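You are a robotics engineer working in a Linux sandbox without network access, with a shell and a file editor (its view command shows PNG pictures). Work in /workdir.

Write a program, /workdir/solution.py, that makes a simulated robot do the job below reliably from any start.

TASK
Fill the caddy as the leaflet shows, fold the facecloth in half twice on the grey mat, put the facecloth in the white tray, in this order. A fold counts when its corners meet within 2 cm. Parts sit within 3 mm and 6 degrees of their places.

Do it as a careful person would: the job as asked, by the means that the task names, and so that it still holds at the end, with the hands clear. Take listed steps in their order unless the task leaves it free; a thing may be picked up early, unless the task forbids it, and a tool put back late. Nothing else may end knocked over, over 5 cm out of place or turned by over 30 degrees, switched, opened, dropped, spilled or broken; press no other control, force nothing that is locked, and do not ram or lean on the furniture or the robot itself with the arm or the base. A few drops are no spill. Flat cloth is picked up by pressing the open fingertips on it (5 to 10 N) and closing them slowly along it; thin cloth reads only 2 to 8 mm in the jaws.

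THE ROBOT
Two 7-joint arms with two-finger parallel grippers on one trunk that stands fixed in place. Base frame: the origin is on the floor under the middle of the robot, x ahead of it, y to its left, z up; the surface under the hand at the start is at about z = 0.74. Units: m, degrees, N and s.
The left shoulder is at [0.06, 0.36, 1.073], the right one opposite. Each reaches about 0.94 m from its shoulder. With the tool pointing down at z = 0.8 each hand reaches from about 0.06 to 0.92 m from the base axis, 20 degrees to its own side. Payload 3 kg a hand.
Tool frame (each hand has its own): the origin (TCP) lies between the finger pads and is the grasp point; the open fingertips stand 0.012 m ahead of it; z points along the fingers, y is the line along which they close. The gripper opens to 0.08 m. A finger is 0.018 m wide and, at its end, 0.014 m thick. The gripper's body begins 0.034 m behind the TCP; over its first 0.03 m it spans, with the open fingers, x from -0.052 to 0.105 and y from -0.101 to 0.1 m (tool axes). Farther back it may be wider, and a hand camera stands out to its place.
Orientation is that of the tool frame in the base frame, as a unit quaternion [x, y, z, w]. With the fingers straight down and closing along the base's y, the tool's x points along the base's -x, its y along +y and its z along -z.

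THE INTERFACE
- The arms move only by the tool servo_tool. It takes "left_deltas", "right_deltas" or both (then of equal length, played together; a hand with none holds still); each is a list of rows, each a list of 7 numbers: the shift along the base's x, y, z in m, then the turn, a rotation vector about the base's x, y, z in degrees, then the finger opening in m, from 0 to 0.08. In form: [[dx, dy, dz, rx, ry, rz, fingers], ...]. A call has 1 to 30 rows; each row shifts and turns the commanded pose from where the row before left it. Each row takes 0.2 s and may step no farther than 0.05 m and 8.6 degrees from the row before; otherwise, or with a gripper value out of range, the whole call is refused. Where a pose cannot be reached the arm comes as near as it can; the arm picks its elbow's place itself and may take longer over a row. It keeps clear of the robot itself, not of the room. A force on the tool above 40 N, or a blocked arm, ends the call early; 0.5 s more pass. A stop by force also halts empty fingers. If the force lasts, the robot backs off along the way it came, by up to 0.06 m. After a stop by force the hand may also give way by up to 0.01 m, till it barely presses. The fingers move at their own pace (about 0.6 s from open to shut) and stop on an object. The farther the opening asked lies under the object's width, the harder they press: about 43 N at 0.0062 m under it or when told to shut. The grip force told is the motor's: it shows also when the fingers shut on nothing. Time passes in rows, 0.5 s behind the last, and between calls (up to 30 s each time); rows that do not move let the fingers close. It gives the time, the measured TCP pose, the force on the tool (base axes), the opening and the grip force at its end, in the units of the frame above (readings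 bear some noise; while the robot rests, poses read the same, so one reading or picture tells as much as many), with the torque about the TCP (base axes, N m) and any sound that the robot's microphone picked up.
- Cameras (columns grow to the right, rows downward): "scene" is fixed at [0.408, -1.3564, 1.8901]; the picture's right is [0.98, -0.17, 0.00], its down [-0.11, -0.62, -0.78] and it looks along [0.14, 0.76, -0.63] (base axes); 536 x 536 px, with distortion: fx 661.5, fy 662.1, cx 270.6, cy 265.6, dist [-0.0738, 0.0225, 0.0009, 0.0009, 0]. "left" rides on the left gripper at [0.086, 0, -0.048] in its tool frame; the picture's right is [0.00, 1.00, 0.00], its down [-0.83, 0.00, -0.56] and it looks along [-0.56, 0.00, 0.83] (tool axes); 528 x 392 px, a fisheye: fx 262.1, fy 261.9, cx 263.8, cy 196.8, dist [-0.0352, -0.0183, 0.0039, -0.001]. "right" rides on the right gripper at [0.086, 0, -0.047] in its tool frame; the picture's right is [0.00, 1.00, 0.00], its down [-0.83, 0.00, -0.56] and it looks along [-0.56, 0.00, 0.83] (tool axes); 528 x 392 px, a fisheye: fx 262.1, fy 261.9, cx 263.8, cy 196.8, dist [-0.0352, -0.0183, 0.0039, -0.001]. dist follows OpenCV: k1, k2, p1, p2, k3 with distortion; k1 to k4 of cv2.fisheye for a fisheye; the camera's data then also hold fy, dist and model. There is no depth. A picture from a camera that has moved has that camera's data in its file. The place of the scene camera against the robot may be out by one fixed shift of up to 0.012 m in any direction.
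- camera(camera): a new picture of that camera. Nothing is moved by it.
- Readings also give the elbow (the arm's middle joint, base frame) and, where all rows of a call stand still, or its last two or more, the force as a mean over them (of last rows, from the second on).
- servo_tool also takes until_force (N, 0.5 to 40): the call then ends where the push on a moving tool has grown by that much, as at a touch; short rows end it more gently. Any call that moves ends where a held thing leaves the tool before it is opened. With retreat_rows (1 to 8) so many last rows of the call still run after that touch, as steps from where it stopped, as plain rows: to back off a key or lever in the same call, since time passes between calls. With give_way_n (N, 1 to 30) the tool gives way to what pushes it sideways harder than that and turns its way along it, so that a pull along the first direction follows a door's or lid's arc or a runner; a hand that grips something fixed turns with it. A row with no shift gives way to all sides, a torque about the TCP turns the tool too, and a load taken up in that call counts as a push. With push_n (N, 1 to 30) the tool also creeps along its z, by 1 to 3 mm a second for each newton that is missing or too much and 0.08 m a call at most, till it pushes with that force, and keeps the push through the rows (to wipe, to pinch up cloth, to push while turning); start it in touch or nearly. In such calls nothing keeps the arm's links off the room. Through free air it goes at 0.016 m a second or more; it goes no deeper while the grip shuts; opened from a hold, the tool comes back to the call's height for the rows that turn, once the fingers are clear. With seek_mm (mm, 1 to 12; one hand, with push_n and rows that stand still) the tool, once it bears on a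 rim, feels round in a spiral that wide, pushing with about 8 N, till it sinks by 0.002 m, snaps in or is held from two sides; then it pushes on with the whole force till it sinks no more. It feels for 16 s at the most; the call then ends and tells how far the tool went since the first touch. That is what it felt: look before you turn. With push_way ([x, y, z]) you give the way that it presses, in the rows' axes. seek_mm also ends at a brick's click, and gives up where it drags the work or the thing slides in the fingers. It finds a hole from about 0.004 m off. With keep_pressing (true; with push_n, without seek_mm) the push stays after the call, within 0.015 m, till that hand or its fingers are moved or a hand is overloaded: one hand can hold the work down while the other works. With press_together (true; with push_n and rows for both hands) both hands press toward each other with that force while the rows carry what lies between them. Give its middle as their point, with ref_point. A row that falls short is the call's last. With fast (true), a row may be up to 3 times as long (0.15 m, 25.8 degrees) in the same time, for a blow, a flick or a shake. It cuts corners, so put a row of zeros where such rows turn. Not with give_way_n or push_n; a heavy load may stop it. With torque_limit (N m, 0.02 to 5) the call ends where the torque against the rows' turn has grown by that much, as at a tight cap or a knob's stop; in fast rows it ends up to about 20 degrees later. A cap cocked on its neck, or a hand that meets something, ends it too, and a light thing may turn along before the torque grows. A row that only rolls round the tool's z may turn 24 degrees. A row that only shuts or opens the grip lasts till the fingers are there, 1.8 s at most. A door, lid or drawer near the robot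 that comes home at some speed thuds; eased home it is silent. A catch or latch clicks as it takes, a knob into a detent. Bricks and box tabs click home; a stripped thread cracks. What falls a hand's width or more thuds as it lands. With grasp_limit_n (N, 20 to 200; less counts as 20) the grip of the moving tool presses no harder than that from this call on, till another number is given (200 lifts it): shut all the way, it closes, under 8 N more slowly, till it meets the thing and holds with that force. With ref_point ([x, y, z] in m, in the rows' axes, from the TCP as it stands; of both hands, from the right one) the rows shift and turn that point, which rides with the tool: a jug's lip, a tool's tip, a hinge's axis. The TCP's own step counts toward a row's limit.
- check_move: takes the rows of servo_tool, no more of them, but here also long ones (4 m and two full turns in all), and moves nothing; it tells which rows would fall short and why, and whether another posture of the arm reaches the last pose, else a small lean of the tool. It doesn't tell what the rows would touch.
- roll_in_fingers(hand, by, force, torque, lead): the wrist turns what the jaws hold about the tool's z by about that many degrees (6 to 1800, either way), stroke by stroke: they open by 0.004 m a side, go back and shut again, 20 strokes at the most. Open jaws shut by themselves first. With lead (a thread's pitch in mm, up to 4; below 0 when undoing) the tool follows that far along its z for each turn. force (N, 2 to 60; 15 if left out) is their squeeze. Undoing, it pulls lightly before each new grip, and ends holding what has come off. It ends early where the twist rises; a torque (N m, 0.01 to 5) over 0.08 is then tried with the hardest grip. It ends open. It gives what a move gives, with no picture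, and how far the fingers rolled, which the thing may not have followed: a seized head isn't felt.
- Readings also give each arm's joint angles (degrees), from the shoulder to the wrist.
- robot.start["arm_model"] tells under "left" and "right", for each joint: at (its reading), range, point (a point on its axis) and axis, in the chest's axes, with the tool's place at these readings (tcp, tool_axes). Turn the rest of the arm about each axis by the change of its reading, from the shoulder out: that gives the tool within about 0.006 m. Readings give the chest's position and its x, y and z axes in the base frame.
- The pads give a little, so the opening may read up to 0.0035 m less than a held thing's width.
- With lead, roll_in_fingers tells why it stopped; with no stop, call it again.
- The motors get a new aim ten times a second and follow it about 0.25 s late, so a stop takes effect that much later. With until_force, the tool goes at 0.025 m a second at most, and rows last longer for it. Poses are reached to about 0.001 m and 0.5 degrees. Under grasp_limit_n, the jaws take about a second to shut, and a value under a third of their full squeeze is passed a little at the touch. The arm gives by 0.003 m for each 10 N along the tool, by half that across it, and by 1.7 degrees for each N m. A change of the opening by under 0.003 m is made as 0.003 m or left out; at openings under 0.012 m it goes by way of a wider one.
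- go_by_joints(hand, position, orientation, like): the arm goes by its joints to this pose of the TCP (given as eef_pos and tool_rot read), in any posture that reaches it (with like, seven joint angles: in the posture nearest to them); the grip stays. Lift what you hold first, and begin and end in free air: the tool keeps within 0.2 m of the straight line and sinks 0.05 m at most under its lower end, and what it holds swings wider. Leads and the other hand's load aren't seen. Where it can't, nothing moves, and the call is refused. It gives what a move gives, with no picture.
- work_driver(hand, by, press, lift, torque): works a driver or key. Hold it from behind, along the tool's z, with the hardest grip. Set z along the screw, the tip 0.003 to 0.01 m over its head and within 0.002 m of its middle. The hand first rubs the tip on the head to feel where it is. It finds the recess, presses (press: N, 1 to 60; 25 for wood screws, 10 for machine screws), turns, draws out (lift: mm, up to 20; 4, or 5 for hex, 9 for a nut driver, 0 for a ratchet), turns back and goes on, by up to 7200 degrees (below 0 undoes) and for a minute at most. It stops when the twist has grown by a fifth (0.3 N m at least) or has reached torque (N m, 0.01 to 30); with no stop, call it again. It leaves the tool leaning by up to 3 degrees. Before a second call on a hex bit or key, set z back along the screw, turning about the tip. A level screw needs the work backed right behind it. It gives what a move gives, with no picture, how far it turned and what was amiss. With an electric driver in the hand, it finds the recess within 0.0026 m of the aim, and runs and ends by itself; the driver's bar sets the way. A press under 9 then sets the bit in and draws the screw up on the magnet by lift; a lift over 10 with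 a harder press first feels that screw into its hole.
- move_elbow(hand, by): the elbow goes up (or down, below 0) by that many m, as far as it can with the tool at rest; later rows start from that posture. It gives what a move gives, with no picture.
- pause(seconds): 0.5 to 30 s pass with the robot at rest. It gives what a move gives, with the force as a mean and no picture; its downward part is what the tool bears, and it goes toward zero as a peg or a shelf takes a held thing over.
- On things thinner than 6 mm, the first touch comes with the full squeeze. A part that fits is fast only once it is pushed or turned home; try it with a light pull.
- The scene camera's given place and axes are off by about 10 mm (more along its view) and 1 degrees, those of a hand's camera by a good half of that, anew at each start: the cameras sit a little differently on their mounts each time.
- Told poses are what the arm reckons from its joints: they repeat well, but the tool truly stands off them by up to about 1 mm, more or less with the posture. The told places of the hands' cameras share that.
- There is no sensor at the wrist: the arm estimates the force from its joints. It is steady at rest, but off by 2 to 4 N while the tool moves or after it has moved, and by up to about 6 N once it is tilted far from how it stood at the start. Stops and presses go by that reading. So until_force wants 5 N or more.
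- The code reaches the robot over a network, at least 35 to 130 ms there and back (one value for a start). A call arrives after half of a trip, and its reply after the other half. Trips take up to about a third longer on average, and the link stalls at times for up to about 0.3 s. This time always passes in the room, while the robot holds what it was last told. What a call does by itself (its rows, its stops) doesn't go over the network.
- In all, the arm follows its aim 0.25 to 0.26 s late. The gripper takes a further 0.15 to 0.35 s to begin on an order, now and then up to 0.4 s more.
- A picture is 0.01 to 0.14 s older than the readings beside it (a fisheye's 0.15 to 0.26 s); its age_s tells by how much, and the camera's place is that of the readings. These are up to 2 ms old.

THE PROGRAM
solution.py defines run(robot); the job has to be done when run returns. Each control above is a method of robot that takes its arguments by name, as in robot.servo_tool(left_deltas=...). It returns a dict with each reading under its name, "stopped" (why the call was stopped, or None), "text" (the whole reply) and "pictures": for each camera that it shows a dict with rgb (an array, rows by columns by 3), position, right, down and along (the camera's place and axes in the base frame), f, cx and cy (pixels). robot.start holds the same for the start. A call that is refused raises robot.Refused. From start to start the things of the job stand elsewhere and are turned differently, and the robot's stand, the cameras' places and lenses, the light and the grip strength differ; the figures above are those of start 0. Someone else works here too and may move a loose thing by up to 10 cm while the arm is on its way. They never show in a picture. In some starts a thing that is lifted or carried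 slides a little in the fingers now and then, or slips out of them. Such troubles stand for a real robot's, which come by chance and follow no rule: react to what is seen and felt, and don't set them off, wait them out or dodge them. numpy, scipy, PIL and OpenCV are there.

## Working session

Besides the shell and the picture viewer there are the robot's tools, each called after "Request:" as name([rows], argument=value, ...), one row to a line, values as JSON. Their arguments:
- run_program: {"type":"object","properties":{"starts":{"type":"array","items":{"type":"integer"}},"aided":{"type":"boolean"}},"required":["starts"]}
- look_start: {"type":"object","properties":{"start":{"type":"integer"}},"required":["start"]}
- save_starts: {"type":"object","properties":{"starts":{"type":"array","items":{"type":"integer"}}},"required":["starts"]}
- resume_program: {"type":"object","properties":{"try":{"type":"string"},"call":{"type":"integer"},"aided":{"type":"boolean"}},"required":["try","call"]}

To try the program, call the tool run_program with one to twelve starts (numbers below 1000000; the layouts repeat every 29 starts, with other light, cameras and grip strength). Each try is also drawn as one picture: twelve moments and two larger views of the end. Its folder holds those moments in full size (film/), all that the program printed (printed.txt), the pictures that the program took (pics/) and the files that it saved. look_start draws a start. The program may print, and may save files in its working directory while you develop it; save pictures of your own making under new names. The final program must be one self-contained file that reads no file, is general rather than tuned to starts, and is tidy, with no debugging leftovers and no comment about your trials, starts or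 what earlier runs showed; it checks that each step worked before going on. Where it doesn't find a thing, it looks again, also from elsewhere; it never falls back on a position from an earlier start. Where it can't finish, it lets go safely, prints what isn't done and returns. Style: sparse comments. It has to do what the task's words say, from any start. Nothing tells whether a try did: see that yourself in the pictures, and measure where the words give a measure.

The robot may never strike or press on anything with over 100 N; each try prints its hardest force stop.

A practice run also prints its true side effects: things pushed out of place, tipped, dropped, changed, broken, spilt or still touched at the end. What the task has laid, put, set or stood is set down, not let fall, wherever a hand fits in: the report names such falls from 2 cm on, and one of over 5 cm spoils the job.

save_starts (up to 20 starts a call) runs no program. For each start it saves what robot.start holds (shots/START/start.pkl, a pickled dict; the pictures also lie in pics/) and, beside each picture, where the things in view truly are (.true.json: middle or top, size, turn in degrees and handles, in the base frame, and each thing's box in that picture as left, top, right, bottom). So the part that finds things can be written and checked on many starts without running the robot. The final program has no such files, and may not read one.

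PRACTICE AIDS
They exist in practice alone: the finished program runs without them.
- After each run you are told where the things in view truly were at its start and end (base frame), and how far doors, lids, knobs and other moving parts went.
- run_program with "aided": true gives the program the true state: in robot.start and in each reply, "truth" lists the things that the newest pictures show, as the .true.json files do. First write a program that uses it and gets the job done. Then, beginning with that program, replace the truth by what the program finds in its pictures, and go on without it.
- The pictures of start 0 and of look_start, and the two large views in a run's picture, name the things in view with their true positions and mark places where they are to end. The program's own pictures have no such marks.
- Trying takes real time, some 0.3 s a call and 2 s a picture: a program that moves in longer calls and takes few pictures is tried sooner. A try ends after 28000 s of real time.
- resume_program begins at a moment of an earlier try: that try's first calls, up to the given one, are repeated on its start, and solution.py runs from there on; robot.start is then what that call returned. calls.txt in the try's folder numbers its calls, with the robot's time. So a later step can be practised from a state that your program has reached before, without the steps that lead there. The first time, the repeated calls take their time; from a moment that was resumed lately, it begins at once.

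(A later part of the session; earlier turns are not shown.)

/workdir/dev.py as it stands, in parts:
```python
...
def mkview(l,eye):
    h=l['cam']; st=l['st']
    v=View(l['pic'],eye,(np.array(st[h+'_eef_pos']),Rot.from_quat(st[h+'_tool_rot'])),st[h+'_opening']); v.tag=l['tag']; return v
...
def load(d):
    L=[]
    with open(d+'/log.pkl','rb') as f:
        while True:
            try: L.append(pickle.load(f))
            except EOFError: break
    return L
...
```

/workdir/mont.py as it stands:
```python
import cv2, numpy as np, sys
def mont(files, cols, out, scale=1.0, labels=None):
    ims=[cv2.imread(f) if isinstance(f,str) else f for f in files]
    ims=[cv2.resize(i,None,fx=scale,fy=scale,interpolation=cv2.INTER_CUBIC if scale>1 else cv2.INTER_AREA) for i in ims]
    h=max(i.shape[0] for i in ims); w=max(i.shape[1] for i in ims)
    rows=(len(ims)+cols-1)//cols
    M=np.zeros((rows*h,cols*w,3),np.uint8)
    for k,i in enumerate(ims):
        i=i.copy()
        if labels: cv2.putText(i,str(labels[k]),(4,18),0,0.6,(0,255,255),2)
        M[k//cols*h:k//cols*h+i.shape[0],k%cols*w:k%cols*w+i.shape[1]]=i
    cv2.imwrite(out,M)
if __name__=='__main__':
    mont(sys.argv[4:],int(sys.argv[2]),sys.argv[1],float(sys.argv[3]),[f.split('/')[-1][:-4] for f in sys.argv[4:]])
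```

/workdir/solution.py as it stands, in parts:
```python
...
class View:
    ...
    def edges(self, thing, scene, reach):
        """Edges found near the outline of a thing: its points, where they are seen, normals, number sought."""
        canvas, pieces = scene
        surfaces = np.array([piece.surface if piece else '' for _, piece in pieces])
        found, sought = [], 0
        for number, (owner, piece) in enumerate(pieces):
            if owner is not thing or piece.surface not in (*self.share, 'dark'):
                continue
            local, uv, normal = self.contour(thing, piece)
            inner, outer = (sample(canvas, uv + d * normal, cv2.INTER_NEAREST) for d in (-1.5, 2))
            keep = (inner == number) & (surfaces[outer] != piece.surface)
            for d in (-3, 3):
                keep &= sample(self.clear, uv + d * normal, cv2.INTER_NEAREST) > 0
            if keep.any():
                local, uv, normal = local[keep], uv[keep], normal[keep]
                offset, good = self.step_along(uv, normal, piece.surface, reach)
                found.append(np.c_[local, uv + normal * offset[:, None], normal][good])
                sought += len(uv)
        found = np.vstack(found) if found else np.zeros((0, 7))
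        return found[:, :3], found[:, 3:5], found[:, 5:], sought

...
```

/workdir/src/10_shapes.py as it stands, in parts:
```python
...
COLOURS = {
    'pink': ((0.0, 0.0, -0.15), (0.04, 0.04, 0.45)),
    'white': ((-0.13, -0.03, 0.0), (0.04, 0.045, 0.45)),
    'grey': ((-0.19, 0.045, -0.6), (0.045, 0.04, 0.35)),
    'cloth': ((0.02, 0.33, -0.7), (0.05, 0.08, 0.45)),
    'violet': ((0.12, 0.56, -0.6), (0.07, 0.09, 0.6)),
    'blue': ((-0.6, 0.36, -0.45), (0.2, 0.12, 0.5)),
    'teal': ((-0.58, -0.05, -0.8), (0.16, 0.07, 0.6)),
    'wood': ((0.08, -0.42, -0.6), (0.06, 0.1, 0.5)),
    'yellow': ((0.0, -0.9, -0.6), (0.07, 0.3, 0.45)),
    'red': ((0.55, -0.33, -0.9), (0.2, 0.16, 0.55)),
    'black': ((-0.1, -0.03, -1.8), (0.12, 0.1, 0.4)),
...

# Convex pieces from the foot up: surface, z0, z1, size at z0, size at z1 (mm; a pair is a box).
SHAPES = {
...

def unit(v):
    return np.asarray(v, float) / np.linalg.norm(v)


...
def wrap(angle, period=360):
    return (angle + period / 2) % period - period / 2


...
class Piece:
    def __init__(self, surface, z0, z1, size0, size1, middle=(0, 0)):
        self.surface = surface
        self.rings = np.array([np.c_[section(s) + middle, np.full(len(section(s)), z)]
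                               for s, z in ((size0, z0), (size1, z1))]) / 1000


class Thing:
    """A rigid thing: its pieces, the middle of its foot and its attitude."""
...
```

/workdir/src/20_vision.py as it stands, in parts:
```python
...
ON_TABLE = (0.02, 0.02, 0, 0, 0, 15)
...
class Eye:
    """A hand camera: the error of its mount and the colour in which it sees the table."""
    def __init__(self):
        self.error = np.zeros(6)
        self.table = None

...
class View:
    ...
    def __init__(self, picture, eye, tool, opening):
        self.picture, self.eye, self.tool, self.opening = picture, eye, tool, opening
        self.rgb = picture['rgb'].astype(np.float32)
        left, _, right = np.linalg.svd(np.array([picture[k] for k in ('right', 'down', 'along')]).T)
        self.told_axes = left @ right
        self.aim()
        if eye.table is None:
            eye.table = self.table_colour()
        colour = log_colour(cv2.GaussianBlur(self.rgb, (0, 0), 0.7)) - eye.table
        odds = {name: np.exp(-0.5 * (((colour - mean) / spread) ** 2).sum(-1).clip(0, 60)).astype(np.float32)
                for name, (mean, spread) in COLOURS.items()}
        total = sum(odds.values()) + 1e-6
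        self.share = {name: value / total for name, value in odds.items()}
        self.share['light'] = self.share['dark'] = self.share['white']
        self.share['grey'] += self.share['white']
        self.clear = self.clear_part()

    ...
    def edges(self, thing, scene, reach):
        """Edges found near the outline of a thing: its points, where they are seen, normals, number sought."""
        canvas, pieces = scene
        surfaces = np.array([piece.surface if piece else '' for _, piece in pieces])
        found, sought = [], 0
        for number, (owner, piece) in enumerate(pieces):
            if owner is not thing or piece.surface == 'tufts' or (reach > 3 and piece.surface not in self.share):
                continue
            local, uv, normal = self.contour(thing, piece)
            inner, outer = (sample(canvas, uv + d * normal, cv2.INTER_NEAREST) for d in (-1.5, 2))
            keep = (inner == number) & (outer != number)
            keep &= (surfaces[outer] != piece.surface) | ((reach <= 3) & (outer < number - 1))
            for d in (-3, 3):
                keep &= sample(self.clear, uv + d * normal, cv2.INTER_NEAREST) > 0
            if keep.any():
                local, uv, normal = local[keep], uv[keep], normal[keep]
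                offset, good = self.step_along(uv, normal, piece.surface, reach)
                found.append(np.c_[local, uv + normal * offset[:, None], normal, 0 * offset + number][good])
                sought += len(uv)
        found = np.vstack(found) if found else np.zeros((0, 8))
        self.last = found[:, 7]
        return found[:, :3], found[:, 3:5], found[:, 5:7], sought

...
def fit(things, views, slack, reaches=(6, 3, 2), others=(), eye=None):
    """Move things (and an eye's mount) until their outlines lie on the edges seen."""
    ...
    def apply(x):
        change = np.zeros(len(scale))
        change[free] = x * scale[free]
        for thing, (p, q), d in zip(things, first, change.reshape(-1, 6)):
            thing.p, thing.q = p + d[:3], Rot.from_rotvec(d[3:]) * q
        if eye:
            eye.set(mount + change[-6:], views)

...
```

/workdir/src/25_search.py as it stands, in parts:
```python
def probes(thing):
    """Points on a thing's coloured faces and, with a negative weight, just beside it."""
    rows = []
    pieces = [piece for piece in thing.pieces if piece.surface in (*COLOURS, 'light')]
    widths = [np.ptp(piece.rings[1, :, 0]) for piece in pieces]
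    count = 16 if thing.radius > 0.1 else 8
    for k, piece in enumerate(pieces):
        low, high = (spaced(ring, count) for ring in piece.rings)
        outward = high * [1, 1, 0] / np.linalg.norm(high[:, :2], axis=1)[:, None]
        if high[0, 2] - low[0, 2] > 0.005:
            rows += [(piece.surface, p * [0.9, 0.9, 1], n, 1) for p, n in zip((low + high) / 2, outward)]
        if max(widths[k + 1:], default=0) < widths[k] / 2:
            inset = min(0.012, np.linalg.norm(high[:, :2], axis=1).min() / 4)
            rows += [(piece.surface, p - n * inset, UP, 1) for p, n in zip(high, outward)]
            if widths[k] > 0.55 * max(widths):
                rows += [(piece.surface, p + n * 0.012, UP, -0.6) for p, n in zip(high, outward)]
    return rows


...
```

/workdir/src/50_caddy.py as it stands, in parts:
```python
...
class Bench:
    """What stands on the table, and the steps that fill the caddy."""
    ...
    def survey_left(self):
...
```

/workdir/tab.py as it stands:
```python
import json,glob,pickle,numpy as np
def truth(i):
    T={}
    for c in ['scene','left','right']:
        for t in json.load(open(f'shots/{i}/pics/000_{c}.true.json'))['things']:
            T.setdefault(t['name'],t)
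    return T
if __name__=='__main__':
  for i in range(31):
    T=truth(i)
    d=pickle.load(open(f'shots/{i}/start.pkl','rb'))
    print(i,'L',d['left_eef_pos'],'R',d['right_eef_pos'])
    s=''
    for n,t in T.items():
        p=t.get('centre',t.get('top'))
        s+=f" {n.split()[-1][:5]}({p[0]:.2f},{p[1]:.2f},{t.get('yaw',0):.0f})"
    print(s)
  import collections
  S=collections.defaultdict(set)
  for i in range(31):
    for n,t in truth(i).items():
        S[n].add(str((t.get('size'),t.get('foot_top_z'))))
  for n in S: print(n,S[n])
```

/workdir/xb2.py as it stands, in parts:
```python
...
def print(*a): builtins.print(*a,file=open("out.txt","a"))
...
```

View /workdir/v/a.png

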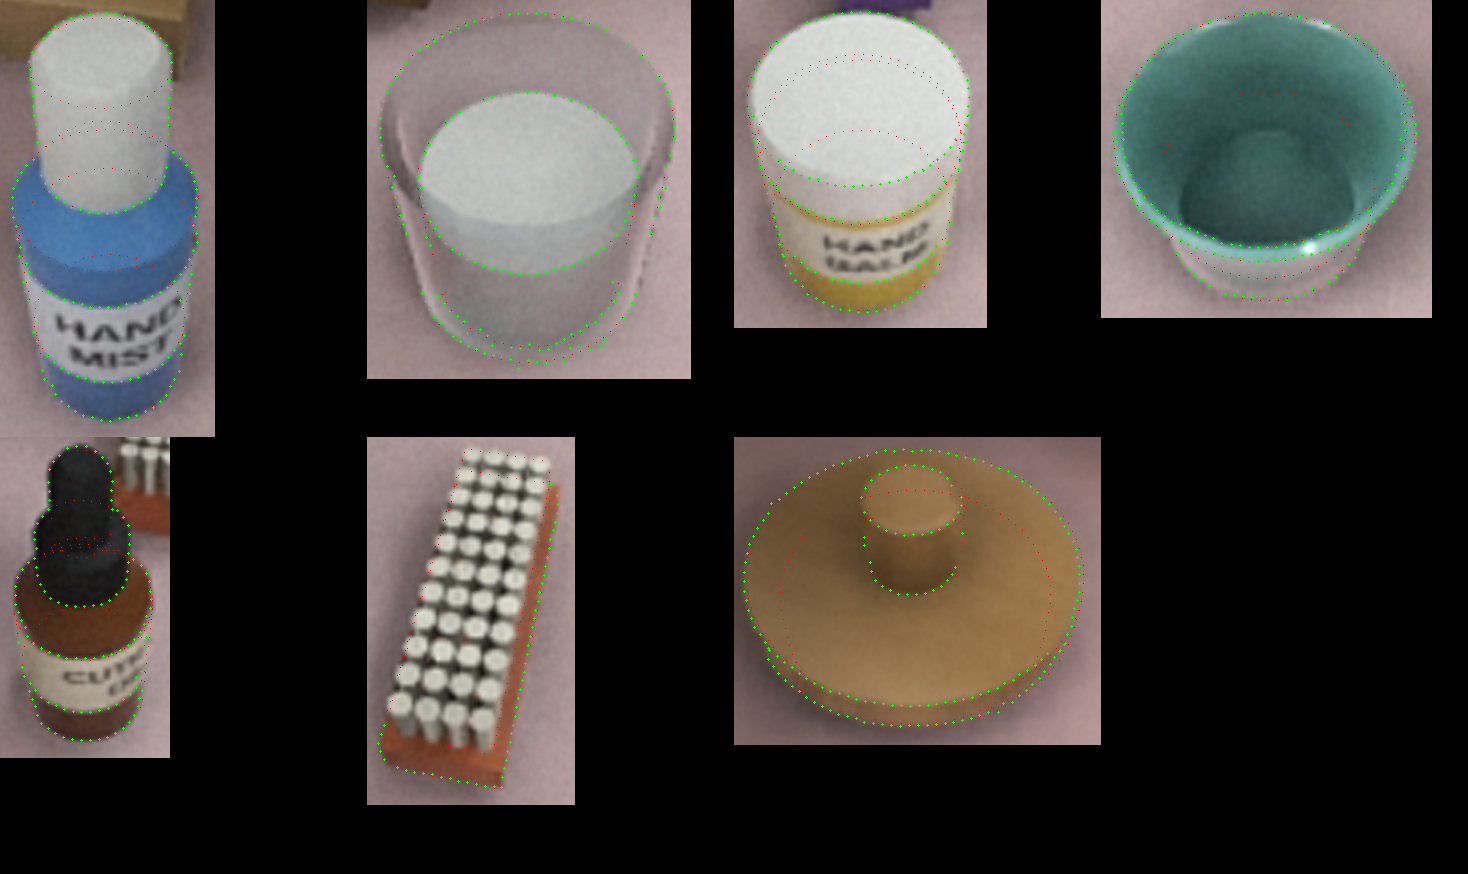

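```bash
cd /workdir && python3 - <<'EOF'
s=open('src/10_shapes.py').read()
a=s.index("    'red': (("); b=s.index("def unit")
s=s[:a]+'''    'red': ((0.5, -0.39, -0.95), (0.08, 0.1, 0.45)),
    'amber': ((0.29, -0.28, -1.25), (0.08, 0.16, 0.35)),
    'black': ((-0.1, -0.03, -1.8), (0.12, 0.1, 0.4)),
}

# Pockets in the caddy's frame: u, v, size, depth (mm).
POCKETS = {
    'bottle': (-85, 32, 30.7, 12), 'jar': (-22, 30, 50.8, 12), 'block': (40, 32, (25.8, 25.8), 16),
    'tub': (88, 32, 36.7, 12), 'bowl': (-75, -34, 46.4, 9), 'dropper': (-10, -36, 25.7, 12),
    'brush': (62, -34, (70.9, 25), 6),
}

# Convex pieces from the foot up: surface, z0, z1, size at z0, size at z1 (mm; a pair is a box).
SHAPES = {
    'bottle': [('blue', 1.1, 18.5, 29.9), ('white', 18.5, 45.3, 29.9), ('blue', 45.3, 55.4, 29.9),
               ('blue', 55.4, 62.6, 29.9, 19.2), ('white', 62.6, 83.6, 19.2), ('white', 83.6, 85.5, 19.2, 16)],
    'jar': [('glass', 0.2, 49.7, 49.7), ('cotton', 3, 31.7, 41.1), ('light', 31.7, 31.7, 41.1)],
    'block': [('violet', 0.8, 84.1, (25, 25)), ('top', 84.1, 84.1, (25, 25))],
    'tub': [('yellow', 0.7, 15.4, 36), ('white', 15.4, 37.4, 36.6), ('yellow', 37.4, 39.8, 36),
            ('white', 39.8, 50.6, 37.2), ('top', 50.6, 50.6, 37.2)],
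    'bowl': [('glaze', 2.9, 14.3, 44.8), ('glaze', 14.3, 33.5, 44.8, 56), ('teal', 33.5, 33.5, 56),
             ('top', 35.5, 35.5, 52.3)],
    'dropper': [('amber', 2.3, 15.1, 25.3), ('label', 15.1, 35.1, 25.3), ('amber', 35.1, 43.8, 25.5, 15.5),
                ('black', 43.8, 53.6, 15.5), ('black', 53.6, 68.3, 9.4)],
    'brush': [('red', 0.5, 12.3, (69.7, 23.4)), ('tufts', 12.3, 24, (64, 19))],
    'lid': [('wood', 0, 6.9, 43), ('wood', 6.9, 12.7, 51.8), ('top', 12.7, 12.7, 51.8), ('wood', 12.7, 25.7, 13.9),
            ('top', 25.7, 25.7, 13.9)],
    'caddy': [('wood', 1.8, 23.1, (235.2, 134.7))]
    + [('dark', 23.1, 23.1, size, size, (u, v)) for u, v, size, _ in POCKETS.values()],
    'mat': [('grey', 0, 0, (339.4, 359.1, 15))],
    'tray': [('white', 0, 30, (184, 184, 15), (199, 199, 15))],
}


'''+s[b:]
s=s.replace("def __init__(self, surface, z0, z1, size0, size1, middle=(0, 0)):","def __init__(self, surface, z0, z1, size0, size1=None, middle=(0, 0)):").replace("((size0, z0), (size1, z1))","((size0, z0), (size1 or size0, z1))")
s=s.replace("'blue': ((-0.6, 0.36, -0.45), (0.2, 0.12, 0.5))","'blue': ((-0.48, 0.31, -0.55), (0.14, 0.08, 0.45))").replace("'yellow': ((0.0, -0.9, -0.6), (0.07, 0.3, 0.45))","'yellow': ((0.04, -0.8, -0.6), (0.06, 0.2, 0.45))").replace("'wood': ((0.08, -0.42, -0.6), (0.06, 0.1, 0.5))","'wood': ((0.06, -0.39, -0.55), (0.05, 0.08, 0.5))")
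s=s.replace("size at z0, size at z1 (mm; a pair is a box).","size and, if it tapers, size at z1 (mm; a pair is a box).")
open('src/10_shapes.py','w').write(s)
s=open('src/20_vision.py').read()
s=s.replace("        self.share['light'] = self.share['dark'] = self.share['white']\n","        self.share.update(dict.fromkeys(('light', 'tufts', 'dark'), self.share['white']))\n")
s=s.replace("piece.surface == 'tufts' or (reach > 3 and piece.surface not in self.share):","piece.surface in ('tufts', 'cotton') or (\n                    reach > 3 and piece.surface not in self.share):")
s=s.replace(", normal, 0 * offset + number][good])",", normal][good])").replace("np.zeros((0, 8))\n        self.last = found[:, 7]\n","np.zeros((0, 7))\n")
open('src/20_vision.py','w').write(s)
s=open('src/25_search.py').read()
s=s.replace("(*COLOURS, 'light')]","(*COLOURS, 'light', 'tufts')]")
open('src/25_search.py','w').write(s)
EOF
cat > t9.py <<'EOF'
from dev import *
import collections
E=collections.defaultdict(list)
for r,d in enumerate(sorted(glob.glob('runs/043*'))):
    L=load(d); B=pickle.load(open('v/ba_left.pkl','rb'))[r]; t0=time.time()
    eye=Eye(); LL=[l for l in L if l['cam']=='left']; VV=[mkview(l,eye) for l in LL]
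    b=Bench(None); it=iter(VV); b.view_from=lambda *a:next(it); b.arms=type('A',(),{'eyes':{'left':eye}}); b.survey_left()
    print(d[-2:],(eye.error-B[0])*[1e3,1e3,1e3,57,57,57],' '.join(f"{n[:4]} {np.linalg.norm(b.things[n].p-B[1][n][0])*1e3:.1f} {b.things[n].support:.2f}" for n in b.found),f'{time.time()-t0:.0f}s')
    th={n:Thing(n,*B[1][n]) for n in B[1]}
    for v,l in zip(VV,LL):
        n=l['thing']
        if not n: continue
        t=Thing(n,th[n].p+[0.001,0.001,0],th[n].q); fit([t],[v],ON_TABLE,(6,3,2),[x for k,x in th.items() if k not in(n,'mat')])
        E[n].append([*(v.tool[1].inv().apply(t.p-th[n].p)[:2]*1000),wrap(t.yaw-th[n].yaw),t.support])
for n,a in E.items(): print(n,np.mean(a,0),np.std(a,0),np.min(a,0)[3].round(2))
EOF
python3 t9.py
```

```text
13 [ 0.25 -0.92  1.88  0.08 -0.02 -0.02] bowl 1.5 0.68 drop 1.2 0.91 bloc 1.1 0.97 tub 0.6 0.91 jar 0.6 0.77 bott 1.0 0.88 brus 14.2 0.78 cadd 1.1 0.98 15s
14 [ 0.54 -1.14  1.13  0.01 -0.12  0.12] bowl 0.9 0.77 drop 0.8 0.91 bloc 0.3 0.97 tub 0.3 0.94 jar 0.3 0.81 bott 0.7 0.88 brus 0.3 1.00 cadd 0.5 0.97 16s
17 [-0.02 -0.66  0.87  0.01  0.06 -0.03] bowl 0.7 0.77 drop 0.8 0.95 bloc 0.7 0.97 tub 0.6 0.95 jar 0.5 0.78 bott 0.2 0.93 brus 0.5 0.98 cadd 0.3 0.99 13s
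18 [ 0.2  -1.21  1.35 -0.06 -0.01 -0.19] bowl 0.7 0.81 drop 0.5 0.88 bloc 0.2 0.99 tub 0.8 0.93 jar 0.7 0.79 bott 0.4 0.95 brus 0.5 1.00 cadd 0.8 0.97 13s
tray [-2.44 -1.06  1.37  0.07] [8.96 6.89 6.73 0.21] 0.0
bottle [2.93 3.1  0.   0.76] [0.76 2.54 0.   0.25] 0.29
jar [2.33 2.35 0.   0.69] [1.3  2.12 0.   0.22] 0.33
block [1.99 2.04 0.72 0.7 ] [0.91 2.5  1.96 0.21] 0.39
tub [2.59 2.33 0.   0.73] [1.02 2.98 0.   0.25] 0.24
bowl [2.29 2.58 0.   0.71] [0.89 2.24 0.   0.19] 0.36
dropper [2.99 2.93 0.   0.75] [0.71 2.28 0.   0.2 ] 0.36
brush [ 1.74  2.02 -0.03  0.88] [1.84 2.39 0.38 0.12] 0.59
caddy [ 2.17  1.89 -0.09  0.7 ] [1.36 2.44 0.49 0.21] 0.34
```

```bash
cd /workdir && sed -i 's/        if not n: continue/        if not n or n=="tray": continue\n        v.aim(); v.clear=v.clear_part()/' t9.py && python3 t9.py | tail -8
```

```text
bottle [0.65 0.22 0.   0.94] [0.44 0.18 0.   0.02] 0.9
jar [0.56 0.33 0.   0.86] [0.37 0.19 0.   0.03] 0.8
block [ 0.46  0.29 -0.41  0.98] [0.47 0.18 0.53 0.03] 0.92
tub [0.57 0.12 0.   0.89] [0.38 0.2  0.   0.06] 0.76
bowl [0.39 0.15 0.   0.85] [0.27 0.17 0.   0.06] 0.75
dropper [0.6  0.23 0.   0.9 ] [0.37 0.34 0.   0.02] 0.85
brush [-0.21  0.32  0.27  0.92] [1.15 0.67 0.77 0.11] 0.59
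caddy [0.4  0.09 0.05 0.89] [0.51 0.31 0.16 0.14] 0.48
```

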